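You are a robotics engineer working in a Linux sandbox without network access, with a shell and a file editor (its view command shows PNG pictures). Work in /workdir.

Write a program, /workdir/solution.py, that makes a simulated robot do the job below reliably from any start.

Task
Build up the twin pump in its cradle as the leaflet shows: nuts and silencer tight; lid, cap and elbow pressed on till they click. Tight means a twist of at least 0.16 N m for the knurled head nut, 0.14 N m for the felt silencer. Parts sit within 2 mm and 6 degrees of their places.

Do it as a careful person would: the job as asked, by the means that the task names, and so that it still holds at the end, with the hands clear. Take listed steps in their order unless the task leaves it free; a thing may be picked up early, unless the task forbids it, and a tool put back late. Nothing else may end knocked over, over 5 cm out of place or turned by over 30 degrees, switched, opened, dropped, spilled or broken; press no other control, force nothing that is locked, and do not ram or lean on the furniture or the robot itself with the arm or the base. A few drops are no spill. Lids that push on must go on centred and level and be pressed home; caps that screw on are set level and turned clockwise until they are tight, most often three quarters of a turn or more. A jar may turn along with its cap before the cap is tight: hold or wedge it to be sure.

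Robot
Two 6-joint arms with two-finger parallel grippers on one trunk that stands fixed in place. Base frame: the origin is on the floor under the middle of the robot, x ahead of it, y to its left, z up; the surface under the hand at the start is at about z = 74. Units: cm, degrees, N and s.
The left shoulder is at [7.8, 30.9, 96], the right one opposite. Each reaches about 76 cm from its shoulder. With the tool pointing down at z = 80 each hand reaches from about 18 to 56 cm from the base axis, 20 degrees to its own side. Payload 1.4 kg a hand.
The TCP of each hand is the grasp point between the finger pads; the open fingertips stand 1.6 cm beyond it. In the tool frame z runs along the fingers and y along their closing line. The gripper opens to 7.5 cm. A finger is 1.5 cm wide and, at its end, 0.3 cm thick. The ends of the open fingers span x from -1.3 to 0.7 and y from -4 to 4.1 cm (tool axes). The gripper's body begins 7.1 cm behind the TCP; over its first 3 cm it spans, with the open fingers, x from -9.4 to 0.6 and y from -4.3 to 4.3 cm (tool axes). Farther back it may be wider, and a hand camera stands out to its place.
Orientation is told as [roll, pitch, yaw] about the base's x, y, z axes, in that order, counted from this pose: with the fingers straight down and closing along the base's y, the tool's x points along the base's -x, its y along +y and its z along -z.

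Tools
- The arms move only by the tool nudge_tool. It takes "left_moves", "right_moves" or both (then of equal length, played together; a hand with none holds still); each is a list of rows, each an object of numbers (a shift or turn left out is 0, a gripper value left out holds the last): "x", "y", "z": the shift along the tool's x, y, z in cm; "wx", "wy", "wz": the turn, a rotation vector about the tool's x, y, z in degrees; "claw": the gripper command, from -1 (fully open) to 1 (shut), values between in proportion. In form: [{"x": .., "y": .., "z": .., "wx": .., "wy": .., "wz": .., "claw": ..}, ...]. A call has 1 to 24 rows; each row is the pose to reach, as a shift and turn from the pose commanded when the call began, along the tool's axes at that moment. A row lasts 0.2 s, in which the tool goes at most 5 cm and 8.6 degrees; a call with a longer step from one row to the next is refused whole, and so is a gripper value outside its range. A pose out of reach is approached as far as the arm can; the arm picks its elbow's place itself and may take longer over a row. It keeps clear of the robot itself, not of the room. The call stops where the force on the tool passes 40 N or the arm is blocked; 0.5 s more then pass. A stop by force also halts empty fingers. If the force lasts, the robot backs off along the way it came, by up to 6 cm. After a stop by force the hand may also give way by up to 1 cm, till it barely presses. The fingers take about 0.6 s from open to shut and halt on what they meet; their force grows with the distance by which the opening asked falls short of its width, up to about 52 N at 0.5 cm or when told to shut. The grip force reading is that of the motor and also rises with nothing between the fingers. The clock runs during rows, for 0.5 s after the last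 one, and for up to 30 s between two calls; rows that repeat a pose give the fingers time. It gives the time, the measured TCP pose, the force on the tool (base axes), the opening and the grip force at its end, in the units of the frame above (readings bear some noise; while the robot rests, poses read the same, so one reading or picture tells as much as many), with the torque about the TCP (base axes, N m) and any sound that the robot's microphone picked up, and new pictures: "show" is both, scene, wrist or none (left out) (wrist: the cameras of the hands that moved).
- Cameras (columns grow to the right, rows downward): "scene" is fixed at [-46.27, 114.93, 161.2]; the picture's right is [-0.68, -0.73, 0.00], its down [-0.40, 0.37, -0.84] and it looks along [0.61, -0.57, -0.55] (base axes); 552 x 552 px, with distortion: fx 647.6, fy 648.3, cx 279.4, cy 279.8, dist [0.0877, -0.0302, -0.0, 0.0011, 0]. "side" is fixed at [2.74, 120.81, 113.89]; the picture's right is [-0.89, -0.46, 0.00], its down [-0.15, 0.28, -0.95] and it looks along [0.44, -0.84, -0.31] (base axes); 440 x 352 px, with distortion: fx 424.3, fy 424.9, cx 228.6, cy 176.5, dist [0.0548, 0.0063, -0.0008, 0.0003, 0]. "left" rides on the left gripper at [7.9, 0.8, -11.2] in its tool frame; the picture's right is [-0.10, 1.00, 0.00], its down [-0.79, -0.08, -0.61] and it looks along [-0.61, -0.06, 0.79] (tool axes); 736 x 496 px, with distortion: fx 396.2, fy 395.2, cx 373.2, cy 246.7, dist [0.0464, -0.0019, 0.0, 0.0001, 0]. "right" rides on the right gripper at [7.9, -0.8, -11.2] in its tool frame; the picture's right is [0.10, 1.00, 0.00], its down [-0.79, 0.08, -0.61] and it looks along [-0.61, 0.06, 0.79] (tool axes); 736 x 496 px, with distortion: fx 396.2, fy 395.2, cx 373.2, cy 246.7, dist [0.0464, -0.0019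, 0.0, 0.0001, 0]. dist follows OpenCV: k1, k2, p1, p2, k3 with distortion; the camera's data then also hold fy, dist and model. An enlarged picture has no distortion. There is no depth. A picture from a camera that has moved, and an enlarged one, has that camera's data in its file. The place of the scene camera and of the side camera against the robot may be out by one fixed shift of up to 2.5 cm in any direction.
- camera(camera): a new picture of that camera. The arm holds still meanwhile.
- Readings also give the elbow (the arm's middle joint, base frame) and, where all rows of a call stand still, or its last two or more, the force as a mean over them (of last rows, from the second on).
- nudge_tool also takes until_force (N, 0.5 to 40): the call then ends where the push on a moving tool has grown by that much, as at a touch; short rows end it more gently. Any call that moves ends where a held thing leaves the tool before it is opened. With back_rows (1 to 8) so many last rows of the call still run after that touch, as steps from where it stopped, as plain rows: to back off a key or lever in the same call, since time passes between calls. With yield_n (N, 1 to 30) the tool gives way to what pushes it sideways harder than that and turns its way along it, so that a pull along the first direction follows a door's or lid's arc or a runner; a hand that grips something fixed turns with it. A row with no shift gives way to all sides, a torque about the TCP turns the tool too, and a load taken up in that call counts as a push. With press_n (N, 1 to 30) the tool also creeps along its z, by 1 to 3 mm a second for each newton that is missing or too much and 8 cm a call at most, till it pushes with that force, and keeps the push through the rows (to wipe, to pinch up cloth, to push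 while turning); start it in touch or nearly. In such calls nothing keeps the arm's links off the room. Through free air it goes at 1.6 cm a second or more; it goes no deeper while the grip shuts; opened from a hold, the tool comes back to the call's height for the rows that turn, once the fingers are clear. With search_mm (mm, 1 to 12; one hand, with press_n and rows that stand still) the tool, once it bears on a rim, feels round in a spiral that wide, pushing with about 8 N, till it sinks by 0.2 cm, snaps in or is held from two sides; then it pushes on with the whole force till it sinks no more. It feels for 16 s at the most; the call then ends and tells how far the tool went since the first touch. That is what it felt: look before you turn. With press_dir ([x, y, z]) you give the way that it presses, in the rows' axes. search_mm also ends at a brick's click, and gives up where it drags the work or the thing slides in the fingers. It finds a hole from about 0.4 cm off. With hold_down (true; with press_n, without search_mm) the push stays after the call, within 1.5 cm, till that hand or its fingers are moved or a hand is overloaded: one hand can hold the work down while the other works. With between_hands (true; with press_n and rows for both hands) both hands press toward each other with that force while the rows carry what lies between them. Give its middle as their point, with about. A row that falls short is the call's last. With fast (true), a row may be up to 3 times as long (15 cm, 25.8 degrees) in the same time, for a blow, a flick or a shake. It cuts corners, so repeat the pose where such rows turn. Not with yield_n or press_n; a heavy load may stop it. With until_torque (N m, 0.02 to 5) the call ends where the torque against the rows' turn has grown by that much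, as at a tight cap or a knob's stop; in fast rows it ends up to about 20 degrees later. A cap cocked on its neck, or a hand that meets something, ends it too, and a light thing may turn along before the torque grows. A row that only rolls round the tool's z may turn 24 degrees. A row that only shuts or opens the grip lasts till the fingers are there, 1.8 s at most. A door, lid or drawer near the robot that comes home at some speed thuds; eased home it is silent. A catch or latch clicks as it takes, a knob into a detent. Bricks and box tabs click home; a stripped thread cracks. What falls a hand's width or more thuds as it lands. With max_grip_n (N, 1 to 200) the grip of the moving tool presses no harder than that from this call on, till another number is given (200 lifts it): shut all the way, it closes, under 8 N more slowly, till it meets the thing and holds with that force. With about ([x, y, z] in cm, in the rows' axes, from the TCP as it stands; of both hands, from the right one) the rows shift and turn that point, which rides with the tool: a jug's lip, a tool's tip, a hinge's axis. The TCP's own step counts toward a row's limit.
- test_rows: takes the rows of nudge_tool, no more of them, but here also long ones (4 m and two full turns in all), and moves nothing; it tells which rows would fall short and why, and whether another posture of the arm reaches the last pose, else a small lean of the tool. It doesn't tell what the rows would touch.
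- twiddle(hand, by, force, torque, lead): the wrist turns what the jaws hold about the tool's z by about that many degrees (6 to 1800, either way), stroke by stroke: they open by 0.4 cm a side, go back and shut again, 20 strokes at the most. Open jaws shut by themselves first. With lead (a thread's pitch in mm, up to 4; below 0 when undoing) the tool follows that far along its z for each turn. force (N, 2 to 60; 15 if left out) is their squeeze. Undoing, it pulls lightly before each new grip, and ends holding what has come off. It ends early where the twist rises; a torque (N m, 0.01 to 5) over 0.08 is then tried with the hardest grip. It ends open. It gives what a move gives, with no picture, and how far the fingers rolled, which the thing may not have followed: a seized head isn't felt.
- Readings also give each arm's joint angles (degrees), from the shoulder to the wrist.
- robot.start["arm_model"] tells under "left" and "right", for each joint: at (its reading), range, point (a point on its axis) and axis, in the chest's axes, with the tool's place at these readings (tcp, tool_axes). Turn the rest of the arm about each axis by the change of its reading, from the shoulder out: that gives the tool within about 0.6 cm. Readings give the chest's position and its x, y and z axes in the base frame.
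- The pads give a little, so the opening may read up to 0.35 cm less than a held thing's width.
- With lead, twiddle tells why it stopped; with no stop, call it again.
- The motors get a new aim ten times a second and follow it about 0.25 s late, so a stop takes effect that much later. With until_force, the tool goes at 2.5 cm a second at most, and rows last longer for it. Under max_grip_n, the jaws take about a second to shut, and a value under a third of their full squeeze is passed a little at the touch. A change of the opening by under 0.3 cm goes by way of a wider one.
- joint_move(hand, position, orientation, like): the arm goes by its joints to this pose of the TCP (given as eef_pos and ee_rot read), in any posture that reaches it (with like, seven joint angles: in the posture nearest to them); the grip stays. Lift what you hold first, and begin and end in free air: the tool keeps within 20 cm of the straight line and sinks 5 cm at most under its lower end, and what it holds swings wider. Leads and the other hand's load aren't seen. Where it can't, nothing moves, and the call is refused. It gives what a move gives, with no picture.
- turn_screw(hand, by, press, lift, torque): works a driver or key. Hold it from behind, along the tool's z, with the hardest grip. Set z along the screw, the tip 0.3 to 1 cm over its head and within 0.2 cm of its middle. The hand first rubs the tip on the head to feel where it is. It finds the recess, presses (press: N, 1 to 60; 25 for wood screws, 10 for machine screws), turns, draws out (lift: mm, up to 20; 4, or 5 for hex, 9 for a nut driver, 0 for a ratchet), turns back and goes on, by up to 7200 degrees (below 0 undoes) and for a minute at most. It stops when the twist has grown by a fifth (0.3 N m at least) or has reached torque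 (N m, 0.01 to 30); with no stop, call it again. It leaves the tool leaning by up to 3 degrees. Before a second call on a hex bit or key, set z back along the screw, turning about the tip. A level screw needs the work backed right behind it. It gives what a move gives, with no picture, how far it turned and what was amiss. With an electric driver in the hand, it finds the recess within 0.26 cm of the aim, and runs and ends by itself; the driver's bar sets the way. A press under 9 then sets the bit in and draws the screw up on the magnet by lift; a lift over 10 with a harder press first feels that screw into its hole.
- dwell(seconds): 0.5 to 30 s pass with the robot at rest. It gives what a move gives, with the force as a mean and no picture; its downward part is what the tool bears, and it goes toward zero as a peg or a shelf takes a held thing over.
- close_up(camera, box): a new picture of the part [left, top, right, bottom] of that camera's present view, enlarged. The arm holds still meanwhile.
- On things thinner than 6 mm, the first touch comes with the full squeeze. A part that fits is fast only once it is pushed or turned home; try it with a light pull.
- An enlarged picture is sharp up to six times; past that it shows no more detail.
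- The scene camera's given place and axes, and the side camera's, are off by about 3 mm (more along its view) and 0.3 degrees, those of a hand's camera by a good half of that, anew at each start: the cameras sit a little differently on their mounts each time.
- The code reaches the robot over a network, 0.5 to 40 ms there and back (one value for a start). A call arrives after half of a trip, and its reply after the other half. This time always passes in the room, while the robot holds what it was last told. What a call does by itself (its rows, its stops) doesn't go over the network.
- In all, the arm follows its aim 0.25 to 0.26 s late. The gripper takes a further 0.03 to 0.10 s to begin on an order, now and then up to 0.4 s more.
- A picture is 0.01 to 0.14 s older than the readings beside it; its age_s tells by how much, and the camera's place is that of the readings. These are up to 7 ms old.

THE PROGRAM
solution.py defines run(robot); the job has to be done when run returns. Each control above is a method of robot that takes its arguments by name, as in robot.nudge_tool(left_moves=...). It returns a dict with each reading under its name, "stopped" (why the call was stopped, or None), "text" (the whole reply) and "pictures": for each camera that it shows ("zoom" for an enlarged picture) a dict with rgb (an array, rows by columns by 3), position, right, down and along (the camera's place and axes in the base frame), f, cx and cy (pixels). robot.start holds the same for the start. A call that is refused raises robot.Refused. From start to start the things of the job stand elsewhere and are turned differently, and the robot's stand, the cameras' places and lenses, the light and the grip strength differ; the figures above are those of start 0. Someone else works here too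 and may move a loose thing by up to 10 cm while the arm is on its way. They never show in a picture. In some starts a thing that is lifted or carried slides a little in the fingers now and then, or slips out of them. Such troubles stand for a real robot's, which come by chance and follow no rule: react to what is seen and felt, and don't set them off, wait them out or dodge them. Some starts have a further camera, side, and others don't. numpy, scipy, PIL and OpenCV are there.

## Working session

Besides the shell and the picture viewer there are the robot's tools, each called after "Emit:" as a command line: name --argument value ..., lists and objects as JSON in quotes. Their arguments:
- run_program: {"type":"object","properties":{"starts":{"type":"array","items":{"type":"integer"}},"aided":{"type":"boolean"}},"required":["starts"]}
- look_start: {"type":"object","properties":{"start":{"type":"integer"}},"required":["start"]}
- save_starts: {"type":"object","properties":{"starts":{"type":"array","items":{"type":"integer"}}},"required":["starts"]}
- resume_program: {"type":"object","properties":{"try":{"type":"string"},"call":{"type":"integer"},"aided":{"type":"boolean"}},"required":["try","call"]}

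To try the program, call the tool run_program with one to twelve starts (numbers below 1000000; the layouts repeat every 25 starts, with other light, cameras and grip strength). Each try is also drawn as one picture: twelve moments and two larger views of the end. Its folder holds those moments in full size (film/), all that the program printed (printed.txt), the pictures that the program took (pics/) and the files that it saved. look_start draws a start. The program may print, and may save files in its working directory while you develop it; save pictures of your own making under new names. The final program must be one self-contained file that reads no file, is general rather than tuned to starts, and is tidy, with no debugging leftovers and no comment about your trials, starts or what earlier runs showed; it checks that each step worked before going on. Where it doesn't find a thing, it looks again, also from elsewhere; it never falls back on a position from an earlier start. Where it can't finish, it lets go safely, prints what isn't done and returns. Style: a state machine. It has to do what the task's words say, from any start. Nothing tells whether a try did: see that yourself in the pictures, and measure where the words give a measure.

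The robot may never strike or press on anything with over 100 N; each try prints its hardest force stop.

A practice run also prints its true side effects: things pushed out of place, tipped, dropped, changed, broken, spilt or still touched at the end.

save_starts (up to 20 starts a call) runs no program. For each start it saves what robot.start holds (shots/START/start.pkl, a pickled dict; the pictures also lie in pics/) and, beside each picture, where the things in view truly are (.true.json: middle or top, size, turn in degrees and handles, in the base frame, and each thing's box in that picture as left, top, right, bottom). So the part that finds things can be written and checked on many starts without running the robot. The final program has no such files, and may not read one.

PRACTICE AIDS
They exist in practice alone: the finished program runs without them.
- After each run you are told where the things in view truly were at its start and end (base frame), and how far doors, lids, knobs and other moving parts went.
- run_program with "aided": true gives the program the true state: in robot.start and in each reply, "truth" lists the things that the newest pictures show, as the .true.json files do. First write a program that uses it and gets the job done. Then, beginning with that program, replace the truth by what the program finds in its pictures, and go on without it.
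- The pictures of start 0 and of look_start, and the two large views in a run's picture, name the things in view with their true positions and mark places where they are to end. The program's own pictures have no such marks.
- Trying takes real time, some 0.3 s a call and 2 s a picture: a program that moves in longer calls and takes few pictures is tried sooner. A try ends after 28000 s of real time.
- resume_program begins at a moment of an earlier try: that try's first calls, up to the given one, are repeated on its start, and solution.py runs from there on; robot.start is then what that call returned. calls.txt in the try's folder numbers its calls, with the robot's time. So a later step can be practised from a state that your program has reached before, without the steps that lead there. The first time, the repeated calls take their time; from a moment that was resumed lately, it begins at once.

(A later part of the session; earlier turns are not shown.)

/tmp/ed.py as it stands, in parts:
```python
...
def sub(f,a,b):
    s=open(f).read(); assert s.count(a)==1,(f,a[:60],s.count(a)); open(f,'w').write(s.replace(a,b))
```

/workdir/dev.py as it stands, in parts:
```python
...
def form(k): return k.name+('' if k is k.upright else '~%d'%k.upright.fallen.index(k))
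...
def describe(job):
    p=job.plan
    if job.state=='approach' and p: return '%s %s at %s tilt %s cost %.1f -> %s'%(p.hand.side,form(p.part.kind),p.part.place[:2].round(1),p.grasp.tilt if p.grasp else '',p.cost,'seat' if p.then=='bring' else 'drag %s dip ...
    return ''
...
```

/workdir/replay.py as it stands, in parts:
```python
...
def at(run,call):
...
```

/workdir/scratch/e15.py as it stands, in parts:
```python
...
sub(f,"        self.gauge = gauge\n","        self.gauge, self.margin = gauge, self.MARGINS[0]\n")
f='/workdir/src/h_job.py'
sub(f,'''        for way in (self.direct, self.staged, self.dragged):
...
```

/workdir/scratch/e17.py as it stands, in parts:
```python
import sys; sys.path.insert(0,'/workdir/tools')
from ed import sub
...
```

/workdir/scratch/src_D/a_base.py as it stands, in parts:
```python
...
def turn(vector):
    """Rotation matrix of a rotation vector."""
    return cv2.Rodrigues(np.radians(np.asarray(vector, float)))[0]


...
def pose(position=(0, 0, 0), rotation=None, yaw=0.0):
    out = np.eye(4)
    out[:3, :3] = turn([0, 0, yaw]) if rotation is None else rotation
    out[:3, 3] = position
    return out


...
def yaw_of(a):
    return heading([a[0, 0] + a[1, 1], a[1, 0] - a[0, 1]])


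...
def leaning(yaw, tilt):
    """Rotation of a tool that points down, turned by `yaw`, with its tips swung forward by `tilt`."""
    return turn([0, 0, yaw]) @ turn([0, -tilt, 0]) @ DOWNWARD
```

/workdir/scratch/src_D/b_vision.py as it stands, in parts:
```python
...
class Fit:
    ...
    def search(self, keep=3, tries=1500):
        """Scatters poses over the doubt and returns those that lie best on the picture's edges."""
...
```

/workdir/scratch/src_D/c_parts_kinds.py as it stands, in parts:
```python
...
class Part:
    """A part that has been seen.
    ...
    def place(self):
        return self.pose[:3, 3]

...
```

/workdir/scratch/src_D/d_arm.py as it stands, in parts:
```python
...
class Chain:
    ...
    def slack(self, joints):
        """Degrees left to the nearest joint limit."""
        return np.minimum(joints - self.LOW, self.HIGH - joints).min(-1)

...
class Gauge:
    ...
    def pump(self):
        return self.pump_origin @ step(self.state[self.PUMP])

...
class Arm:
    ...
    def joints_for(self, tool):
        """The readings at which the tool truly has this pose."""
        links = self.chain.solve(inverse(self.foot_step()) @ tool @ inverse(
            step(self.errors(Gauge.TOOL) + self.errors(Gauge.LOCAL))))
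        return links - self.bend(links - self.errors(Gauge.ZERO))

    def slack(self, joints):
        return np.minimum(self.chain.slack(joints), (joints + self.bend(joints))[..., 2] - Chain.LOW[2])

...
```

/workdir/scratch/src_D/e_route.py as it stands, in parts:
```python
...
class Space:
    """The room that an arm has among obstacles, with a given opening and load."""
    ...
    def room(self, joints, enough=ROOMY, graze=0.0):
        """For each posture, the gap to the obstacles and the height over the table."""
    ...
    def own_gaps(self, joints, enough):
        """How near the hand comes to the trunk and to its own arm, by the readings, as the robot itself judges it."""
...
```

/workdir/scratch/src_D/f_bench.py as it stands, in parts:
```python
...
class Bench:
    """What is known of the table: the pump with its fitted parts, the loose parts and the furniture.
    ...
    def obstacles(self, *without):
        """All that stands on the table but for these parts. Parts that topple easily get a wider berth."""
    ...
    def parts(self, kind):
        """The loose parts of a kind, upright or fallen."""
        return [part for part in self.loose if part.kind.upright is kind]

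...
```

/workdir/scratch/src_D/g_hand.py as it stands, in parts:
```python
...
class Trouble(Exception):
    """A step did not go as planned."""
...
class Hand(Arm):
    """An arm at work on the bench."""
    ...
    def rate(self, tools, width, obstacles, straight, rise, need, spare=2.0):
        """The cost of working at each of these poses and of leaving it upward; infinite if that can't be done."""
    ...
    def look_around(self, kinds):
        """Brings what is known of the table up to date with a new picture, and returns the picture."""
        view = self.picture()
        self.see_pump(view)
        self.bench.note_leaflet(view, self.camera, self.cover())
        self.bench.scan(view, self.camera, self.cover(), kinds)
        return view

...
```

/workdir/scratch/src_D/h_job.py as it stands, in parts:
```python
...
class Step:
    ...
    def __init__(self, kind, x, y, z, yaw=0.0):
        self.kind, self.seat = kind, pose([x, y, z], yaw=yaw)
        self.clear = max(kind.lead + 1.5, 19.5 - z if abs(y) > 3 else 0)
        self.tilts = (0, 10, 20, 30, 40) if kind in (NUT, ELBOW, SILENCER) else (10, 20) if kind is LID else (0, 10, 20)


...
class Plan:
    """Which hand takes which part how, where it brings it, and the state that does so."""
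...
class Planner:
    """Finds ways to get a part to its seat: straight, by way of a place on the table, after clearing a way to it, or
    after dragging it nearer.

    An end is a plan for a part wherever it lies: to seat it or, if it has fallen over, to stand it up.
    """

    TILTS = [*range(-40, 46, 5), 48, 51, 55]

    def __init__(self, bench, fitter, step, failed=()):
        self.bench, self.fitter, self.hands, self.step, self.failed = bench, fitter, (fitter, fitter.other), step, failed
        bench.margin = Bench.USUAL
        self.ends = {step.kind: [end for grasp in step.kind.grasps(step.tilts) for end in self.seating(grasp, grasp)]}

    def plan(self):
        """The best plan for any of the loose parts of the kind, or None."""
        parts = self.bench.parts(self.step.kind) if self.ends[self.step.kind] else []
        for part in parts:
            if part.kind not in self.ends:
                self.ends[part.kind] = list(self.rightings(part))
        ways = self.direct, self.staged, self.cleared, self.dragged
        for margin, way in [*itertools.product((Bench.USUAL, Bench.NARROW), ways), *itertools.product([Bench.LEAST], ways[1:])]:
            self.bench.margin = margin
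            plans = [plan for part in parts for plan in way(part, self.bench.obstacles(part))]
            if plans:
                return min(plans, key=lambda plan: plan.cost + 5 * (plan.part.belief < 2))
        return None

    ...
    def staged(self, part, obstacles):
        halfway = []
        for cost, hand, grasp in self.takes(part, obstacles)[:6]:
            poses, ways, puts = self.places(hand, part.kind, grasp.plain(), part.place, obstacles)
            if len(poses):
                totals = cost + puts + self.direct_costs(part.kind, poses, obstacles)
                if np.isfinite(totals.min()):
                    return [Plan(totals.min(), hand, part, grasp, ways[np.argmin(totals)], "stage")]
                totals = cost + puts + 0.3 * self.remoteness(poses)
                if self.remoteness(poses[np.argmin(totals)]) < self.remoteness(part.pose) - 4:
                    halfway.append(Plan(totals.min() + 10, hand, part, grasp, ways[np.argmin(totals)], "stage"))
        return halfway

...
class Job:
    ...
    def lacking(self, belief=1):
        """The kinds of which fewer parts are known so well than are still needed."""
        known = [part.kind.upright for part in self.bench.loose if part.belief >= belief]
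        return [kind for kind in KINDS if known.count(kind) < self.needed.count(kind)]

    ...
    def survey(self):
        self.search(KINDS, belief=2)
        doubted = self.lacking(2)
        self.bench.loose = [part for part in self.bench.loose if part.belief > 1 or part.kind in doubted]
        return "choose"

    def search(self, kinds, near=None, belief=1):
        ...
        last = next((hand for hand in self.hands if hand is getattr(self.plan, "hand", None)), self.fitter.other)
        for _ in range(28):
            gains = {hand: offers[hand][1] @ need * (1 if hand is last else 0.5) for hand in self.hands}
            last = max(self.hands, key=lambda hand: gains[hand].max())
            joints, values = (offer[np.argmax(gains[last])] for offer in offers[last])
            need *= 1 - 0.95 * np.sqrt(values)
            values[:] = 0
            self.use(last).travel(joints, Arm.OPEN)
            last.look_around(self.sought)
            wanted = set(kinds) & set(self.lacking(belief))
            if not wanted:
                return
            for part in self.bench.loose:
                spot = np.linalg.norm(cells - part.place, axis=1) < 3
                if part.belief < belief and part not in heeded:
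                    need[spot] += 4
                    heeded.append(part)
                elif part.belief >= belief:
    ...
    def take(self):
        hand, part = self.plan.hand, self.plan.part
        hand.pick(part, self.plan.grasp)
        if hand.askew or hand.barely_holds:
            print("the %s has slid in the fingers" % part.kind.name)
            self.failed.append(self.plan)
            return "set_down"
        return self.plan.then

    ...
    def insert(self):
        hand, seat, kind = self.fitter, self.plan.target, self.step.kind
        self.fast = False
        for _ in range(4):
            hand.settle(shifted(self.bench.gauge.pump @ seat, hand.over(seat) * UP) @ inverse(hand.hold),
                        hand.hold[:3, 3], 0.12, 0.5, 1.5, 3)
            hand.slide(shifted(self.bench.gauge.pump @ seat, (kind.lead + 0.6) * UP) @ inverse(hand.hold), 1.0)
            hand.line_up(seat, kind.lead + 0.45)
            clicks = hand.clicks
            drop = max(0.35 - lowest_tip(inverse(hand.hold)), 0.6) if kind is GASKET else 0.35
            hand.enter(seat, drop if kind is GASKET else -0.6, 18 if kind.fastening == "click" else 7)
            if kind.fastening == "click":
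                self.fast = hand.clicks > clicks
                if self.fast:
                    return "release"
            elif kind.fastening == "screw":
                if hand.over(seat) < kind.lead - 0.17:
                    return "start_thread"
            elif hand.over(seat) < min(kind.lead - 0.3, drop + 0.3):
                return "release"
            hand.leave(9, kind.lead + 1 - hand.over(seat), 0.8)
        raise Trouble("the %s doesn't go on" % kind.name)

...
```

```bash
cd /workdir; cat src/a_base.py; cat dev.py; cat replay.py; cat tools/st.sh
```

```text
"""Builds up the twin pump in its cradle with a two-armed robot.

Lengths are in cm and angles in degrees. Poses are 4 x 4 matrices.
"""
import contextlib
import itertools

import cv2
import numpy as np
from scipy.sparse.csgraph import dijkstra
from scipy.spatial import ConvexHull
from scipy.spatial.transform import Rotation

cv2.setNumThreads(1)

TABLE = 74.0
BED = TABLE + 0.3
UP = np.array([0.0, 0.0, 1.0])
DOWNWARD = np.diag([-1.0, 1.0, -1.0])


# ---------------------------------------------------------------- geometry

def turn(vector):
    """Rotation matrix of a rotation vector."""
    return cv2.Rodrigues(np.radians(np.asarray(vector, float)))[0]


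def turn_of(matrix):
    """Rotation vector of a rotation matrix."""
    return Rotation.from_matrix(matrix[:3, :3]).as_rotvec(degrees=True)


def pose(position=(0, 0, 0), rotation=None, yaw=0.0):
    out = np.eye(4)
    out[:3, :3] = turn([0, 0, yaw]) if rotation is None else rotation
    out[:3, 3] = position
    return out


def inverse(a):
    return pose(-a[:3, :3].T @ a[:3, 3], a[:3, :3].T)


def carry(a, points):
    return np.asarray(points, float) @ a[:3, :3].T + a[:3, 3]


def shifted(a, shift):
    return pose(a[:3, 3] + shift, a[:3, :3])


def swung(point, vector):
    """Pose of a turn about this point."""
    return pose(point - turn(vector) @ point, turn(vector))


def between(start, goal):
    """Poses along a straight move, without its start."""
    shift, turned = goal[:3, 3] - start[:3, 3], turn_of(goal[:3, :3] @ start[:3, :3].T)
    shares = np.linspace(0, 1, int(max(norm(shift) / 0.6, norm(turned) / 3)) + 2)[1:]
    return np.array([pose(start[:3, 3] + share * shift, turn(share * turned) @ start[:3, :3]) for share in shares])


def step(six):
    """Pose of a small step: three shifts and a rotation vector."""
    return pose(six[:3], turn(six[3:]))


def step_of(a):
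    return np.r_[a[:3, 3], turn_of(a)]


def adjoint(a):
    """Maps a small step in the frame that `a` describes to one in its parent frame."""
    out = np.zeros((6, 6))
    out[:3, :3] = out[3:, 3:] = a[:3, :3]
    out[:3, 3:] = np.radians(np.cross(a[:3, 3], a[:3, :3].T).T)
    return out


def spread(shift, angle):
    """Covariance of a small step."""
    return np.diag(np.r_[np.broadcast_to(shift, 3), np.broadcast_to(angle, 3)].astype(float) ** 2)


def unit(v):
    return v / np.maximum(np.linalg.norm(v, axis=-1, keepdims=True), 1e-9)


def norm(v):
    return float(np.linalg.norm(v))


def wrap(angle, period=360.0):
    return (angle + period / 2) % period - period / 2


def heading(v):
    return float(np.degrees(np.arctan2(v[1], v[0])))


def yaw_of(a):
    return heading([a[0, 0] + a[1, 1], a[1, 0] - a[0, 1]])


def tilt_of(a):
    return float(np.degrees(np.arccos(np.clip(a[2, 2], -1, 1))))


def level_dir(angle):
    return np.array([np.cos(np.radians(angle)), np.sin(np.radians(angle)), 0.0])


def leaning(yaw, tilt):
    """Rotation of a tool that points down, turned by `yaw`, with its tips swung forward by `tilt`."""
    return turn([0, 0, yaw]) @ turn([0, -tilt, 0]) @ DOWNWARD

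"""dev wrapper: logs, checkpoints, overlays. solution.py = `from dev import *` + settings while developing"""
from load import *
import load, traceback, io
class Tap:
    def __init__(s,robot,count=0): s.r=robot; s.start=robot.start; s.Refused=robot.Refused; s.n=count; s.t=robot.start['time_s']; s.texts=open('texts.txt','w'); s.truth=None
    def __getattr__(s,name):
        def f(**kw):
            try: o=getattr(s.r,name)(**kw)
            finally: s.n+=1
            s.t=o.get('time_s',s.t); s.truth=o.get('truth') or s.truth
            if name not in('camera','close_up'): s.texts.write('#%d %s %s\n%s\n'%(s.n,name,{k:(len(v) if 'moves' in k else v) for k,v in kw.items()},o['text'])); s.texts.flush()
            return o
        return f
TAP=[None]; LOG=[None]
def log(*a):
    if not LOG[0]: return
    LOG[0].write('%4d %6.1f '%(TAP[0].n,TAP[0].t)+' '.join(np.array2string(x,precision=2,suppress_small=True,max_line_width=200) if isinstance(x,np.ndarray) else '%.2f'%x if isinstance(x,float) else str(x) for x in a)+'\n'); LOG[0].flush()
class P(pickle.Pickler):
    def persistent_id(s,o):
        if isinstance(o,Tap): return 'robot'
        if isinstance(o,Kind): return 'kind:'+o.name+('' if o is o.upright else ':%d'%o.upright.fallen.index(o))
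        if o is load.HOLDER: return 'HOLDER'
        if o is load.STAND: return 'STAND'
class U(pickle.Unpickler):
    def persistent_load(s,i):
        if not i.startswith('kind'): return TAP[0] if i=='robot' else getattr(load,i)
        w=i.split(':'); k=[k for k in KINDS if k.name==w[1]][0]
        return k.fallen[int(w[2])] if len(w)>2 else k
def form(k): return k.name+('' if k is k.upright else '~%d'%k.upright.fallen.index(k))
def wrapm(cls,name,after):
    old=getattr(cls,name)
    def new(s,*a,**k):
        r=old(s,*a,**k); after(s,r,*a,**k); return r
    setattr(cls,name,new)
NAMES={id(f.shape):form(f) for k in KINDS for f in [k]+k.fallen}; QUIET=[0]
def fit_log(f,r,*a,**k):
    if QUIET[0] or not TAP[0]: return
    n=NAMES.get(id(f.shape),'pump' if len(f.shape.solids)>5 else 'other'); log('   fit',n,f.score,f.count,f.offset)
    os.makedirs('ov',exist_ok=True)
    if f.score<0.68 and f.count and n!='pump': cv2.imwrite('ov/%04d_%s.jpg'%(TAP[0].n,n.replace(' ','_')),overlay(f)[...,::-1],[1,85])
wrapm(Fit,'run',fit_log)
_scan=Bench.scan
def scan(s,*a):
    QUIET[0]=1
    try: _scan(s,*a)
    finally: QUIET[0]=0
    if TAP[0]: log('   scan',len(s.loose),'sure',sum(p.belief>1 for p in s.loose),[(form(p.kind),p.place[:2].round().tolist()) for p in s.loose if (p.belief<2 or p.kind is not p.kind.upright) and TAP[0].n>80][:3])
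Bench.scan=scan
wrapm(Arm,'settle',lambda s,r,goal,point=(0,0,0),*a,**k: log('   settle',r,s.miss(goal,point)))
wrapm(Arm,'grip',lambda s,r,w,*a,**k: log('   grip',float(w),'->',s.width,s.reply[s.side+'_finger_force']))
def rel(s):
    if s.part is None: return (s.tool@[0,0,1.5,1])[:3]
    T=inverse(s.gauge.pump)@s.tool@s.hold; return np.r_[T[:3,3],turn_of(T@pose(yaw=-yaw_of(T)))[:2],yaw_of(T)]
wrapm(Hand,'sink',lambda s,r,d,*a: log('   sink',float(d),float(r),rel(s),s.force,s.clicks))
wrapm(Arm,'bear',lambda s,r,f,*a: log('   bear',f,rel(s),s.force,s.clicks))
def st(h,tag):
    r=h.reply; T=inverse(h.gauge.pump)@h.tool
    lag=h.aim-h.joints-h.sag; J=h.rates(h.TIPS); Jm=np.r_[J[:3]*np.degrees(1)/100,J[3:]]
    W=np.linalg.solve(Jm.T,lag*h.STIFFNESS)
    log(tag,(T@[0,0,1.5,1])[:3],'yaw %.1f'%(yaw_of(T@pose(rotation=DOWNWARD))),'lag',lag,'W',W[[0,1,2,5]],'tq %.2f'%r[h.side+'_ft_torque'][2],'F',h.force,'w %.2f'%h.width,(r['stopped'] or '')[:60],r['text'].partition('heard:')[2][:20].split('\n')[0])
wrapm(Hand,'swing',lambda s,r,*a,**k: st(s,'   swing'))
wrapm(Hand,'see_hold',lambda s,r,*a: log('   hold',step_of(inverse(s.grasp.hold)@s.hold)))
_creep=Arm.creep
def creep(s,goal,point,scales,*a,**k):
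    m=s.miss(goal,point); ch=s.best_change(m,point,scales); j=s.joints.copy(); a0=s.aim.copy(); _creep(s,goal,point,scales,*a,**k)

Arm.creep=creep
wrapm(Hand,'see_part',lambda s,r,p,d: log('   see',r,p.place,yaw_of(p.pose),'tips',carry(s.tool,s.TIPS)) if d==0.5 or not r else None)
wrapm(Hand,'see_seated',lambda s,r,p,*a: log('   seated',r,p.place,tilt_of(p.pose)))
wrapm(Arm,'regain',lambda s,r: log('   regain',s.astray,s.aim-s.joints))
def describe(job):
    p=job.plan
    if job.state=='approach' and p: return '%s %s at %s tilt %s cost %.1f -> %s'%(p.hand.side,form(p.part.kind),p.part.place[:2].round(1),p.grasp.tilt if p.grasp else '',p.cost,'seat' if p.then=='bring' else 'drag %s dip %.1f'%(p.target[:2].round(1),p.grasp.depth) if p.then=='drag' else p.target[:2,3].round(1))
    return ''
class Bug(Exception): pass
def log_truth(job):
    T=TAP[0].truth; T=T.get('things',T) if isinstance(T,dict) else T
    if T: json.dump(T,open('ck/%d.truth.json'%TAP[0].n,'w'),default=lambda x:np.asarray(x).tolist())
def retest(job,plan):
    log('RETEST'); keep=job.plan; job.plan=plan; job.bench.fitted.remove(plan.part)
    try: job.screw(); job.fitter.see_seated(plan.part)
    except Trouble as t: log('RETEST failed',t); job.fitter.back_off()
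    job.bench.fitted.append(plan.part); job.plan=keep; log('RETEST end')
RETEST=[False]
def dev_run(robot,resume=None,setup=None,until=None):
    """resume=(try folder, call)"""
    TAP[0]=Tap(robot,resume[1] if resume else 0); LOG[0]=open('log.txt','w'); os.makedirs('ck',exist_ok=True)
    if resume:
        job=U(open('/workdir/runs/%s/ck/%d.pkl'%resume,'rb')).load()
    else: job=Job(TAP[0])
    if setup: setup(job)
    return dev_loop(job,robot,until)
def dev_loop(job,robot,until=None):
    t0=time.process_time(); nuts=[]
    while job.state:
        for h in job.hands: h.lens._slopes=h.lens._distances=h.lens._colours=None; h.lens.rgb=None; h.reply={k:v for k,v in h.reply.items() if k!='pictures'}
        P(open('ck/%d.pkl'%TAP[0].n,'wb')).dump(job)
        if until and until(job) or os.path.exists('/workdir/STOP') or os.path.exists('STOP'): break
        log(job.state.upper(),job.steps[0].kind.name if job.steps else '',describe(job),'cpu %.0f'%(time.process_time()-t0))
        n=len(job.bench.fitted)
        job.mishaps=(Trouble,robot.Refused,Bug)
        try: job.advance()
        except Exception:
            traceback.print_exc(limit=-3); log(traceback.format_exc()); job.troubles+=3; job.broken_off=job.state; job.state='recover' if job.troubles<=8 and job.state!='give_up' else None
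        if job.state in('recover','give_up'): log('TROUBLE',job.broken_off)
        if len(job.bench.fitted)>n: p=job.bench.fitted[-1]; log('FITTED',p.kind.name,np.r_[p.place,turn_of(p.pose@pose(yaw=-yaw_of(p.pose)))[:2],yaw_of(p.pose)]); log_truth(job)
        if len(job.bench.fitted)>n and p.kind is NUT:
            nuts.append(job.plan)
            if RETEST[0] and len(nuts)%2==0: retest(job,nuts[-2])
    print('fitted',len(job.bench.fitted),'pump',job.bench.gauge.pump[:3,3] if job.bench.leaflets is not None else '')
    return job
def knock(job,kind,by=-30):
    """dev only: lays a part over without telling the bench"""
    P=Planner(job.bench,job.fitter,job.step); B=job.bench
    for part in B.parts(kind):
        ob=B.obstacles(part); best=None
        for h in job.hands:
            for g in kind.grasps([35,25,15]):
                c,w=h.pick_costs(kind,g,part.level[None],ob)
                if np.isfinite(c[0]):
                    t=shifted(g.tool(w[0]),1.0*UP); t2=t@pose(rotation=turn([0,-by,0])); t2b=t@pose(rotation=turn([0,by,0]))
                    t2=max((t2,t2b),key=lambda t:-t[2,2])
                    c=c[0]+h.rate(t2[None],g.wide,ob,1.5,6,0.1)[0]+job.hands[0].random.uniform(0,2)
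                    if np.isfinite(c) and (best is None or c<best[0]): best=c,h,g,w[0],t2
        if best: break
    if not best: log('KNOCK impossible',kind.name); return False
    c,h,g,w,t2=best; part.pose=w; log('KNOCK',kind.name,part.place)
    try:
        job.use(h).travel(h.joints_for(withdrawn(g.tool(part.level),1.5,Hand.CLEAR)),g.wide); h.look_around(job.needed); h.see_part(part,0.6)
        old=part.pose; h.pick(part,g)
        h.slide(shifted(t2,5*UP),2.0); low=carry(t2@h.hold,kind.hull)[:,2].min(); h.slide(shifted(t2,max(TABLE+0.5-low,TABLE+0.6-lowest_tip(t2))*UP),1.0)
        h.grip(g.wide,3); h.part=None; h.leave(1.5,9); part.pose=old; B.loose.append(part); h.zoom(carry(old,kind.hull)+np.sign(kind.hull-.1)*4); return True
    except Trouble as t:
        log('KNOCK failed',t); h.grip(g.wide); h.part=None; h.back_off(); return False
def pick_only(job,robot,kind,rounds=1):
    """dev only: handles a kind up to the point of insertion, then sets it down"""
    first=[s for s in job.steps if s.kind is kind][0]; job.steps.remove(first); job.steps.insert(0,first)
    for k in range(rounds):
        job.moves=job.troubles=0; job.failed=[]; job.state='choose'
        dev_loop(job,robot,lambda j: j.moves>9 or j.troubles>3 or j.state=='insert')
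        log('END',kind.name,job.state); ok=job.state=='insert'; print('END',kind.name,job.state)
        if any(h.part for h in job.hands):
            try: job.set_down()
            except Trouble as t: log('set_down failed',t); return False
        if not ok: return False
    return True
"""offline: job=at(run,call) -> state of last checkpoint with the joints of that call; view,hand=pic(job,run,call)"""
from dev import *
import re, dev
from PIL import Image
import __main__
class Refused(Exception): pass
__main__.Refused=Refused
def folder(run): return glob.glob('/workdir/runs/%s'%run)[0]
def at(run,call):
    d=folder(run); n=max(k for k in (int(os.path.basename(f)[:-4]) for f in glob.glob(d+'/ck/*.pkl')) if k<=call)
    job=U(open('%s/ck/%d.pkl'%(d,n),'rb')).load(); last=None
    for b in open(d+'/texts.txt').read().split('\n#'):
        k=int(re.match(r'#?(\d+)',b).group(1))
        if k>call: break
        if k>n: last=b
    if last:
        for h in job.hands:
            g=lambda name: json.loads(re.search(r'%s_%s: (.*)'%(h.side,name),last).group(1))
            try:
                j=h.joints.copy(); h.take({h.side+'_'+k:g(k) for k in('eef_pos','ee_rot','width','wrist_force')})
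                if np.abs(h.joints-j).max()>0.2: h.aim=h.joints.copy()
            except AttributeError: pass
    return job
def files(run):
    d=folder(run); cs=[int(l.split()[0]) for l in open(d+'/calls.txt') if re.search('camera|close_up',l)]
    return dict(zip(cs,sorted((f for f in glob.glob(d+'/pics/*.png') if '/000_' not in f),key=lambda f:int(os.path.basename(f).split('_')[0]))))
def pic(job,run,call):
    f=files(run)[call]; p=json.load(open(f[:-3]+'json')); p['rgb']=np.array(Image.open(f).convert('RGB'))
    v=View(p); return v,min(job.hands,key=lambda h:norm(h.camera[:3,3]-p['position']))
def calls(run,a,b,what='left|right|zoom'):
    return [c for c,f in files(run).items() if a<=c<=b and re.search(what,os.path.basename(f))]
def crop(view,camera,point,half=60,img=None):
    c=view.project(carry(inverse(camera),np.array([point],float)))[0].astype(int); I=np.pad(view.rgb if img is None else img,((300,300),(300,300),(0,0)))
    c=c.clip(-200,view.size+200)+300; return I[c[1]-half:c[1]+half,c[0]-half:c[0]+half]
#!/bin/bash
# st.sh RUN a b [regex]: log lines between calls a and b (default: states only)
awk -v a=$2 -v b=$3 '$1>=a && $1<=b' /workdir/runs/$1/log.txt | grep -E "${4:-^ *[0-9]+ +[0-9.]+ [A-Z]}" | cut -c1-${W:-140}
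```

```bash
cd /workdir; W=150 tools/st.sh 034_start193 1500 2400 | cut -c1-150 | head -90; cat runs/034_start193/printed.txt | head -30
```

```text
1533 1894.3 TROUBLE insert
1533 1894.3 RECOVER nut  cpu 188
1537 1898.8 BRING nut  cpu 188
1539 1900.0 INSERT nut  cpu 188
1602 1949.8 TROUBLE insert
1602 1949.8 RECOVER nut  cpu 190
1606 1954.3 SET_DOWN nut  cpu 190
1619 1969.6 CHOOSE nut  cpu 191
1619 1969.6 APPROACH nut left nut at [37.6 10.3] tilt 0 cost 1.0 -> seat cpu 192
1622 1972.5 TAKE nut  cpu 192
1631 1981.4 BRING nut  cpu 193
1633 1985.0 INSERT nut  cpu 193
1647 1996.0 START_THREAD nut  cpu 194
1652 2008.1 SCREW nut  cpu 194
1727 2154.9 CHECK nut  cpu 198
1729 2156.2 FITTED nut [-3.42 -6.04 17.41 -0.33  0.05 45.  ]
1729 2156.2 CHOOSE elbow  cpu 198
1742 2183.7 APPROACH elbow left elbow~0 at [35.8 40.6] tilt -35 cost 9.6 -> [45.5 44.3] cpu 211
1746 2201.6 CHOOSE elbow  cpu 212
1746 2201.6 APPROACH elbow left elbow at [36.6 40.8] tilt -25 cost 2.0 -> [35.5 46.3] cpu 214
1748 2205.8 CHOOSE elbow  cpu 215
1748 2205.8 APPROACH elbow left elbow~0 at [36.  40.7] tilt -35 cost 9.5 -> [45.5 44.3] cpu 226
1751 2218.8 TAKE elbow  cpu 228
1762 2230.0 STAND_UP elbow  cpu 228
1764 2235.3 TROUBLE stand_up
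1764 2235.3 RECOVER elbow  cpu 229
1767 2238.6 STAND_UP elbow  cpu 229
1780 2251.4 CHOOSE elbow  cpu 230
1780 2251.4 APPROACH elbow left elbow at [45.7 44.2] tilt 0 cost 1.0 -> seat cpu 230
1787 2262.6 CHOOSE elbow  cpu 234
1787 2262.6 APPROACH elbow left elbow~1 at [46.  45.4] tilt 15 cost 4.9 -> seat cpu 235
1791 2267.8 TAKE elbow  cpu 237
1806 2282.1 BRING elbow  cpu 238
1809 2290.3 INSERT elbow  cpu 238
1904 2368.9 TROUBLE insert
1904 2368.9 RECOVER elbow  cpu 241
1908 2373.2 BRING elbow  cpu 241
1910 2374.2 INSERT elbow  cpu 241
1995 2445.9 TROUBLE insert
1995 2445.9 RECOVER elbow  cpu 243
1999 2450.2 SET_DOWN elbow  cpu 243
2013 2468.1 CHOOSE elbow  cpu 245
2013 2468.1 APPROACH elbow left elbow at [39.7  8.3] tilt 0 cost 0.8 -> seat cpu 246
2022 2488.4 CHOOSE elbow  cpu 250
2022 2488.4 APPROACH elbow left elbow~0 at [41.7  8.5] tilt -5 cost 8.8 -> [41.5  8.3] cpu 262
2026 2506.4 TAKE elbow  cpu 264
2028 2509.5 TROUBLE take
2028 2509.5 RECOVER elbow  cpu 264
2033 2515.7 CHOOSE elbow  cpu 264
2033 2515.7 APPROACH elbow left elbow~0 at [41.7  8.5] tilt 5 cost 8.8 -> [41.5  8.3] cpu 271
2037 2525.6 CHOOSE elbow  cpu 273
2037 2525.6 APPROACH elbow left elbow~0 at [50.5  7.6] tilt 10 cost 9.1 -> [41.5  6.3] cpu 279
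2040 2535.7 TAKE elbow  cpu 281
2051 2547.1 STAGE elbow  cpu 281
2065 2563.9 CHOOSE elbow  cpu 282
2065 2563.9 APPROACH elbow right elbow~0 at [41.2  6.3] tilt 51 cost 8.4 -> [29.5 -5.7] cpu 292
2070 2584.7 TAKE elbow  cpu 294
2083 2597.9 STAND_UP elbow  cpu 294
2101 2619.0 CHOOSE elbow  cpu 295
2101 2619.0 APPROACH elbow left elbow at [30.1 -5.5] tilt 0 cost 0.7 -> seat cpu 296
2108 2636.3 CHOOSE elbow  cpu 299
2108 2636.3 APPROACH elbow right elbow~3 at [29.9 -6.5] tilt 0 cost 1.2 -> [31.5 -3.7] cpu 303
2114 2653.1 TAKE elbow  cpu 305
2124 2663.4 STAGE elbow  cpu 305
2137 2680.1 CHOOSE elbow  cpu 306
2137 2680.1 APPROACH elbow left elbow~3 at [31.3 -3.8] tilt 40 cost 0.8 -> seat cpu 307
2142 2691.2 TAKE elbow  cpu 309
2155 2704.1 BRING elbow  cpu 309
2158 2711.0 INSERT elbow  cpu 310
2171 2721.3 RELEASE elbow  cpu 310
2173 2723.8 CHECK elbow  cpu 310
2175 2724.7 FITTED elbow [ 0.04 -7.15 16.78 -0.37 -1.05 -0.02]
2175 2724.7 CHOOSE silencer  cpu 311
2175 2724.7 APPROACH silencer left silencer at [27.1 29.1] tilt -20 cost 2.5 -> [27.5 42.3] cpu 313
2178 2729.8 TAKE silencer  cpu 314
2191 2741.6 STAGE silencer  cpu 314
2204 2756.8 CHOOSE silencer  cpu 315
2204 2756.8 APPROACH silencer left silencer at [27.5 42.3] tilt 0 cost 0.2 -> seat cpu 316
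2207 2758.8 TAKE silencer  cpu 317
2218 2769.4 BRING silencer  cpu 317
2220 2772.7 INSERT silencer  cpu 318
2256 2798.7 START_THREAD silencer  cpu 319
2261 2810.8 SCREW silencer  cpu 319
2296 2885.9 CHECK silencer  cpu 321
2298 2886.8 FITTED silencer [ 0.02  7.3  16.84  1.07  0.32 74.99]
2298 2886.8 CHOOSE pipe  cpu 321
2298 2886.8 APPROACH pipe left pipe at [22.8 26.1] tilt 10 cost 1.2 -> seat cpu 322
2304 2895.4 TAKE pipe  cpu 322
2315 2905.6 BRING pipe  cpu 323
2317 2908.7 INSERT pipe  cpu 323
the silver head has slid in the fingers
insert: the nut doesn't go on
insert: the nut doesn't go on
stand_up: the elbow can't be set down here
insert: the elbow doesn't go on
insert: the elbow doesn't go on
take: the elbow is no longer there
The pump is built up.
fitted 20 pump [36.72 26.33 74.23]
```

```bash
cd /workdir; cat scratch/e2.py; cat scratch/dry2.py; ls runs/033_start175; ls runs/034_start193; grep -l "elbow~" runs/*/log.txt | head -20
```

```text
from replay import *
run=sys.argv[1]; P0=np.array([float(sys.argv[2]),float(sys.argv[3]),75]); a,b=int(sys.argv[4]),int(sys.argv[5]); ims=[];labs=[]
for c in calls(run,a,b,'left|right'):
    j=at(run,c); v,h=pic(j,run,c); s=carry(inverse(h.camera),P0[None])
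    if s[0,2]>3 and v.holds(v.project(s),10)[0] and norm(s)<50 and not h.cover().hides(np.zeros(3),s,.3)[0]:
        ims.append(crop(v,h.camera,P0,60)); labs.append(str(c))
k=np.unique(np.linspace(0,len(ims)-1,10).astype(int)); print(labs)
sheet([ims[i] for i in k],'tmp.png',5,2,[labs[i] for i in k])
"""dry run from a saved survey"""
from dry import *
import dev, sys
Refused=Dry.Refused
for run in sys.argv[1:]:
    d=glob.glob('/workdir/runs/*_start%s'%run)[-1]
    f=d+'/survey.pkl'
    r=Dry(0); dev.TAP[0]=r; job=dev.U(open(f,'rb')).load(); dev.TAP[0]=None
    r.job=job
    for h in job.hands: h.aim=h.joints.copy(); h.friction=Arm.FRICTION.copy(); h.sag=np.zeros(6)
    r.cmd={h.side:h.chain.tool(h.aim) for h in job.hands}; t0=time.process_time()
    job.search=lambda *a:None; job.mishaps=(Trouble,r.Refused); out=[]; n0=len(job.bench.loose); lack=[k.name for k in job.lacking(2)]
    try:
        while job.state:
            if job.state=='approach' and (job.plan.then!='bring' or job.bench.margin<.2):
                p=job.plan; out.append('%s%s:%s%s%d%s%s'%('' if p.part.kind is job.step.kind else 'CLEAR-',p.then[0],p.part.kind.name[:4],p.hand.side[0].upper(),p.grasp.tilt,'/m%.2f'%job.bench.margin if job.bench.margin<.2 else '','/s%d'%p.grasp.sway if p.grasp.sway else ''))
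            job.advance()
    except Exception: traceback.print_exc()
    print('==',run,n0,lack,'fitted',len(job.bench.fitted),' '.join(out),'cpu %.0f'%(time.process_time()-t0),flush=True)
calls.txt
creep.txt
film.png
log.txt
printed.txt
solution.py
survey.pkl
texts.txt
calls.txt
ck
film
film.png
log.txt
ov
pics
printed.txt
solution.py
texts.txt
runs/033_start178/log.txt
runs/033_start181/log.txt
runs/034_start193/log.txt
```

```bash
cd /workdir; cat > scratch/cs.py <<'E'
import glob,re,collections
rows=[]
for f in sorted(glob.glob('/workdir/runs/03[234]_*/log.txt')):
    cur=None
    for l in open(f):
        m=re.search(r'APPROACH (.*?) (left|right) (.*?) at .* tilt (-?\d+) cost ([\d.]+) -> (seat)?',l)
        if m: cur=[f[14:26],m[3],int(m[4]),float(m[5]),bool(m[6]),0,0]; rows.append(cur)
        elif cur and ' TAKE ' in l: cur[5]=1
        elif cur and 'TROUBLE insert' in l or cur and 'TROUBLE start_thread' in l: cur[6]+=1
R=[r for r in rows if r[4] and r[5]]
print(len(R))
by=collections.defaultdict(list)
for r in R: by[r[1]].append(r[3])
import numpy as np
for k,v in by.items(): print(k,len(v),np.percentile(v,[0,50,90,100]).round(1))
for r in R:
    if r[3]>3.3 or r[6]: print(r)
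E
./py scratch/cs.py
```

```text
252
elbow 27 [0.4 0.8 1.5 2.1]
elbow~1 3 [1.3 2.3 4.4 4.9]
reed valve 24 [0.5 1.3 2.7 3.4]
capacitor 12 [0.  0.4 0.8 0.8]
lid 14 [1.1 1.2 1.6 1.7]
cap 12 [1.1 1.6 2.  2.8]
sleeve 24 [1.8 2.7 3.4 4.1]
valve plate 24 [0.4 0.7 1.  1.5]
gasket 22 [1.9 2.3 3.3 3.7]
black head 11 [0.1 0.7 1.4 1.5]
silver head 11 [0.2 0.5 0.7 1.6]
nut 45 [0.9 1.2 2.8 5.1]
silencer 11 [0.2 0.8 1.  1.8]
pipe 11 [1.2 2.6 3.4 3.5]
elbow~3 1 [0.8 0.8 0.8 0.8]
['034_start186', 'gasket', 20, 3.7, True, 1, 0]
['034_start188', 'sleeve', 20, 3.4, True, 1, 0]
['034_start188', 'gasket', 10, 3.4, True, 1, 0]
['034_start189', 'sleeve', 20, 3.4, True, 1, 0]
['034_start191', 'sleeve', 20, 3.4, True, 1, 0]
['034_start193', 'sleeve', 20, 3.4, True, 1, 0]
['034_start193', 'nut', 40, 5.1, True, 1, 2]
['034_start193', 'elbow~1', 15, 4.9, True, 1, 2]
['034_start194', 'reed valve', 0, 3.4, True, 1, 0]
['034_start195', 'lid', 10, 1.2, True, 1, 2]
['034_start195', 'sleeve', 20, 4.1, True, 1, 0]
['034_start195', 'pipe', 10, 3.5, True, 1, 0]
['034_start196', 'pipe', 10, 3.4, True, 1, 0]
```

```bash
cd /workdir; cat > scratch/edE.py <<'E'
import sys; sys.path.insert(0,'/workdir/tools')
from ed import sub
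sub('src/h_job.py','(10, 20) if kind is LID','(15, 22) if kind is LID')
sub('src/h_job.py','''    TILTS = [*range(-40, 46, 5), 48, 51, 55]
''','''    TILTS = [*range(-40, 46, 5), 48, 51, 55]
    AWKWARD = 4.3
''')
sub('src/h_job.py','''            if plans:
                return min(plans, key''','''            if plans and way == self.direct and min(plan.cost for plan in plans) > self.AWKWARD:
                plans += [plan for part in parts for plan in self.staged(part, self.bench.obstacles(part))]
            if plans:
                return min(plans, key''')
sub('src/h_job.py','return [Plan(totals.min(), hand, part','return [Plan(totals.min() + 0.5, hand, part')
sub('src/h_job.py','''        raise Trouble("the %s doesn't go on" % kind.name)''','''        self.failed.append(self.plan)
        raise Trouble("the %s doesn't go on" % kind.name)''')
sub('src/h_job.py','''        self.search(KINDS, belief=2)
''','''        self.search(KINDS, belief=2)
        self.search([form for kind in self.lacking() if kind.fallen for form in [kind] + kind.fallen], belief=2)
''')
sub('src/h_job.py','''            last.look_around(self.sought)
''','''            last.look_around(self.sought + [form for form in kinds if form not in KINDS])
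''')
E
./py scratch/edE.py
cat > scratch/p1.py <<'E'
from replay import *
import re
def show(run,call):
    j=at(run,call); t=time.process_time()
    j.plan=Planner(j.bench,j.fitter,j.step,j.failed).plan(); j.state='approach'
    print(run,call,describe(j) if j.plan else None,'%.1f s'%(time.process_time()-t))
for a in sys.argv[1:]:
    r,c=a.split(':'); show(r,int(c))
E
W=130 tools/st.sh 034_start193 1380 1480 'APPROACH|CHOOSE'; W=130 tools/st.sh 034_start191 500 700 | head -30; cat src/e_route.py | head -60
```

```text
1411 1736.2 CHOOSE nut  cpu 140
1411 1736.2 APPROACH nut right nut at [ 45.1 -19.4] tilt 5 cost 3.1 -> [31.5 -3.7] cpu 144
1417 1750.6 CHOOSE nut  cpu 144
1417 1750.6 APPROACH nut right nut at [ 45.1 -18.7] tilt 15 cost 2.1 -> drag [-0. -7.] dip 0.6 cpu 181
1445 1808.5 CHOOSE nut  cpu 183
1445 1808.5 APPROACH nut left nut at [ 46.  -21.8] tilt 40 cost 5.1 -> seat cpu 184
 509  594.4 BRING reed valve  cpu 47
 512  600.7 INSERT reed valve  cpu 47
 526  612.3 RELEASE reed valve  cpu 47
 528  615.2 CHECK reed valve  cpu 48
 530  616.2 FITTED reed valve [-0.05  6.08 14.91 -0.35 -0.04  0.51]
 530  616.2 CHOOSE reed valve  cpu 48
 530  616.2 APPROACH reed valve right reed valve at [ 22.2 -21.6] tilt -20 cost 2.2 -> [25.5  0.2] cpu 49
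 535  623.3 TAKE reed valve  cpu 49
 537  625.4 TROUBLE take
 537  625.4 RECOVER reed valve  cpu 49
 542  631.9 CHOOSE reed valve  cpu 49
 542  631.9 APPROACH reed valve right reed valve at [ 22.1 -21.3] tilt -15 cost 1.8 -> [25.5 -7.8] cpu 50
 551  643.0 CHOOSE reed valve  cpu 53
 551  643.0 TROUBLE choose
 551  643.0 RECOVER reed valve  cpu 79
 555  673.9 CHOOSE reed valve  cpu 79
 622  816.6 TROUBLE choose
 622  816.6 RECOVER reed valve  cpu 92
 626  820.9 CHOOSE reed valve  cpu 92
 631  831.9 TROUBLE choose
 631  831.9 RECOVER reed valve  cpu 122
 635  864.8 CHOOSE reed valve  cpu 122
 698 1001.7 TROUBLE choose
 698 1001.7 GIVE_UP reed valve  cpu 137

# ---------------------------------------------------------------- room to move

class Space:
    """The room that an arm has among obstacles, with a given opening and load."""

    ROOMY, HIGH = 1.7, 7.8

    def __init__(self, arm, obstacles, width, load=None):
        self.arm, self.obstacles = arm, obstacles
        self.hand = self.centres, self.radii = hand_balls(arm.side, width)
        self.low = self.centres[:, 2] > -0.5
        if load is not None:
            self.centres = np.r_[self.centres, load]
            self.radii = np.r_[self.radii, np.zeros(len(load))]
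            self.low = np.r_[self.low, np.ones(len(load), bool)]

    def gaps(self, joints, enough=ROOMY, graze=0.0):
        """The narrowest gap at each posture. Fingertips and load may come `graze` nearer to the table."""
        return np.minimum(*self.room(joints, enough, graze))

    def room(self, joints, enough=ROOMY, graze=0.0):
        """For each posture, the gap to the obstacles and the height over the table."""
        tools = self.arm.true(joints)
        centres = self.centres @ tools[:, :3, :3].transpose(0, 2, 1) + tools[:, None, :3, 3]
        places, axes, _ = self.arm.chain.forward(joints)
        motor = -self.arm.chain.sign * axes[:, 4]
        links = [places[:, 2] + share * (places[:, 3] - places[:, 2]) for share in (0.3, 0.5, 0.7, 0.85, 1.0)]
        links += [places[:, 3:5].mean(1), places[:, 4] + 3.5 * motor, places[:, 4] + 6.5 * motor]
        centres = np.concatenate([centres, np.stack(links, 1)], 1)
        radii = np.r_[self.radii, np.full(len(links), 4.6)]
        above = centres[..., 2] - radii - TABLE + graze * np.r_[self.low, np.zeros(len(links))]
        gaps = np.minimum(self.obstacles.gaps(centres, radii, enough).min(1), self.own_gaps(joints, enough))
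        return gaps, above.min(1)

    def own_gaps(self, joints, enough):
        """How near the hand comes to the trunk and to its own arm, by the readings, as the robot itself judges it."""
        (centres, radii), (places, _, tools) = self.hand, self.arm.chain.forward(joints)
        centres = centres @ tools[:, :3, :3].transpose(0, 2, 1) + tools[:, None, :3, 3]
        upper, offsets = unit(places[:, 2:3] - places[:, 1:2]), centres - places[:, 1:2]
        along = (offsets * upper).sum(2, keepdims=True).clip(0, Chain.UPPER)
        gaps = [np.linalg.norm(offsets - along * upper, axis=2) - radii - 5.5,
                np.linalg.norm((centres - self.arm.chain.foot)[..., :2], axis=2) - radii - 6.6,
                TRUNK.gaps(centres, radii, enough + 0.9) - 0.9]
        return np.min(gaps, (0, 2))

    def route(self, start, goal):
        """Readings along a clear way between two postures, or None."""
        ends = np.array([start, goal])
        end_gaps, end_heights = self.room(ends)
        end_places = self.arm.chain.tool(ends)[:, :3, 3]
        if end_gaps[1] < -0.4 or self.arm.slack(goal) < -1.5:
            return None

        def leg(a, b):
            count = int(np.abs((b - a) * [1.0, 1.0, 0.8, 0.5, 0.4, 0.3]).max() / 1.2) + 1
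            return a + np.outer(np.arange(1, count + 1) / count, b - a)

        def clear(joints):
            away = np.linalg.norm(self.arm.chain.tool(joints)[:, None, :3, 3] - end_places, axis=2)
```

```bash
cd /workdir; ./py scratch/p1.py 034_start193:1445 034_start193:1787; cat > scratch/p2.py <<'E'
from replay import *
j=at('034_start191',631)
print(j.state,[(form(p.kind),p.place.round(1),round(yaw_of(p.pose))) for p in j.bench.loose if p.place[0]<32], j.bench.gauge.pump[:3,3])
ps=j.bench.parts(REED)
if not ps:
    p=Part(REED,pose([16.1,-27.5,TABLE],yaw=30)); p.belief=3; j.bench.loose.append(p)
else: p=ps[0]
ob=j.bench.obstacles(p); j.bench.margin=Bench.NARROW
for h in j.hands:
    ok=[]
    for sway in range(-90,91,15):
        for tilt in (-65,-60,-55,-50,-45,-37,-30):
            R=np.array([leaning(sway,tilt)@turn([0,0,r]) for r in range(-180,180,20)])
            T=np.tile(np.eye(4),(len(R),1,1)); T[:,:3,:3]=R; T[:,:3,3]=p.place+[-1.5,0,0.5]-R@[0,0,1.5]
            c=h.rate(T,1.0,ob,1.5,8.5,0.1)
            if np.isfinite(c.min()): ok.append((sway,tilt,[(r,round(x,1)) for r,x in zip(range(-180,180,20),c) if np.isfinite(x)]))
    print(h.side,len(ok)); [print(o) for o in ok[:14]]
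E
./py scratch/p2.py
```

```text
034_start193 1445 right nut at [ 46.  -21.8] tilt 5 cost 2.5 -> [31.5 -3.7] 2.9 s
034_start193 1787 left elbow~1 at [46.  45.4] tilt -15 cost 2.2 -> [41.5 44.3] 2.6 s
recover [('pipe', array([23.5, 26. , 74.3]), 1), ('silencer', array([28.1, 43.2, 74. ]), 0)] [37.37 26.19 74.28]
left 0
right 0
```

```bash
cd /workdir; cat > scratch/p2.py <<'E'
from replay import *
j=at('034_start191',551)
p=Part(REED,pose([16.1,-27.5,TABLE],yaw=30)); p.belief=3
ob=j.bench.obstacles(*j.bench.parts(REED))
for h in j.hands:
  for dx in (-1.5,0,1.0):
    par=[(s,t,r) for s in range(-90,91,15) for t in (-70,-65,-60,-55,-50,-45,-37,-30) for r in range(-180,180,20)]
    R=np.array([leaning(s,t)@turn([0,0,r]) for s,t,r in par])
    T=np.tile(np.eye(4),(len(R),1,1)); T[:,:3,:3]=R; T[:,:3,3]=p.place+[dx,0,0.5]-R@[0,0,1.5]
    J=h.joints_for(T); sl=h.slack(J); sp=Space(h,ob,1.0); g,hh=sp.room(J,1.2,2.0); own=sp.own_gaps(J,1.2)
    m=np.minimum(np.minimum(g,hh),(sl-2)/5)
    print(h.side,dx,(sl>2).sum(),[(par[k],round(sl[k]),round(g[k],1),round(own[k],1),round(hh[k],1)) for k in np.argsort(-m)[:3]])
E
./py scratch/p2.py
```

```text
left -1.5 392 [((45, -70, 100), 27, np.float64(-1.3), np.float64(-1.3), np.float64(-1.0)), ((45, -65, 100), 30, np.float64(-1.6), np.float64(-1.6), np.float64(-0.1)), ((45, -70, 120), 27, np.float64(-1.6), np.float64(-1.6), np.float64(-1.3))]
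left 0 381 [((45, -65, 100), 25, np.float64(-0.6), np.float64(-0.6), np.float64(-0.1)), ((45, -65, 120), 29, np.float64(-0.7), np.float64(-0.7), np.float64(-0.1)), ((45, -60, 100), 21, np.float64(-0.8), np.float64(-0.8), np.float64(0.5))]
left 1.0 369 [((45, -60, 100), 16, np.float64(0.0), np.float64(0.0), np.float64(0.5)), ((45, -65, 120), 25, np.float64(0.2), np.float64(0.2), np.float64(-0.1)), ((45, -60, 120), 20, np.float64(-0.1), np.float64(-0.1), np.float64(0.5))]
right -1.5 1285 [((15, -55, 100), 20, np.float64(0.1), np.float64(0.1), np.float64(0.7)), ((15, -55, 80), 26, np.float64(0.2), np.float64(0.2), np.float64(0.1)), ((30, -55, 80), 26, np.float64(0.0), np.float64(0.0), np.float64(0.1))]
right 0 1284 [((15, -50, 100), 21, np.float64(0.9), np.float64(1.0), np.float64(0.9)), ((30, -55, 100), 23, np.float64(1.1), np.float64(1.1), np.float64(0.7)), ((15, -55, 100), 20, np.float64(1.0), np.float64(1.2), np.float64(0.7))]
right 1.0 1281 [((30, -45, 100), 27, np.float64(1.2), np.float64(1.2), np.float64(1.1)), ((0, -30, 0), 43, np.float64(1.2), np.float64(1.2), np.float64(1.1)), ((15, -30, 0), 43, np.float64(1.1), np.float64(1.1), np.float64(1.1))]
```

```bash
cd /workdir; cat > scratch/p3.py <<'E'
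from replay import *
j=at('034_start191',551)
j.bench.loose=[q for q in j.bench.loose if q.kind is not REED]
if sys.argv[1]=='1':
    Hand.TRUNK_RAKES=np.array([leaning(sway, tilt) @ turn([0, 0, roll]) for sway in (-30, -10, 10, 30) for tilt in (-54,-45, -37, -32) for roll in (-100,-80, -60, -10, 10, 60, 80,100)])
for x in (16.1,17,18):
  for yaw in (20,110):
    p=Part(REED,pose([x,-27.5,TABLE],yaw=yaw)); p.belief=3; j.bench.loose.append(p); t=time.process_time()
    j.plan=Planner(j.bench,j.fitter,j.step).plan(); j.state='approach'
    print(sys.argv[1],x,yaw,describe(j) if j.plan else None,j.bench.margin,'%.0f s'%(time.process_time()-t),flush=True); j.bench.loose.remove(p)
E
(./py scratch/p3.py 0 > /tmp/a.txt &  ./py scratch/p3.py 1 > /tmp/b.txt; wait; cat /tmp/a.txt /tmp/b.txt)
```

```text
0 16.1 20 None -0.25 42 s
0 16.1 110 None -0.25 38 s
0 17 20 None -0.25 46 s
0 17 110 None -0.25 44 s
0 18 20 right reed valve at [ 18.  -27.5] tilt -35 cost 5.7 -> [ 25.5 -11.8] 0.3 3 s
0 18 110 right reed valve at [ 18.  -27.5] tilt -35 cost 7.6 -> [ 25.5 -11.8] 0.08 19 s
1 16.1 20 None -0.25 45 s
1 16.1 110 None -0.25 41 s
1 17 20 None -0.25 48 s
1 17 110 None -0.25 47 s
1 18 20 right reed valve at [ 18.  -27.5] tilt -35 cost 5.7 -> [ 25.5 -11.8] 0.3 2 s
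1 18 110 right reed valve at [ 18.  -27.5] tilt -35 cost 7.6 -> [ 25.5 -11.8] 0.08 22 s
```

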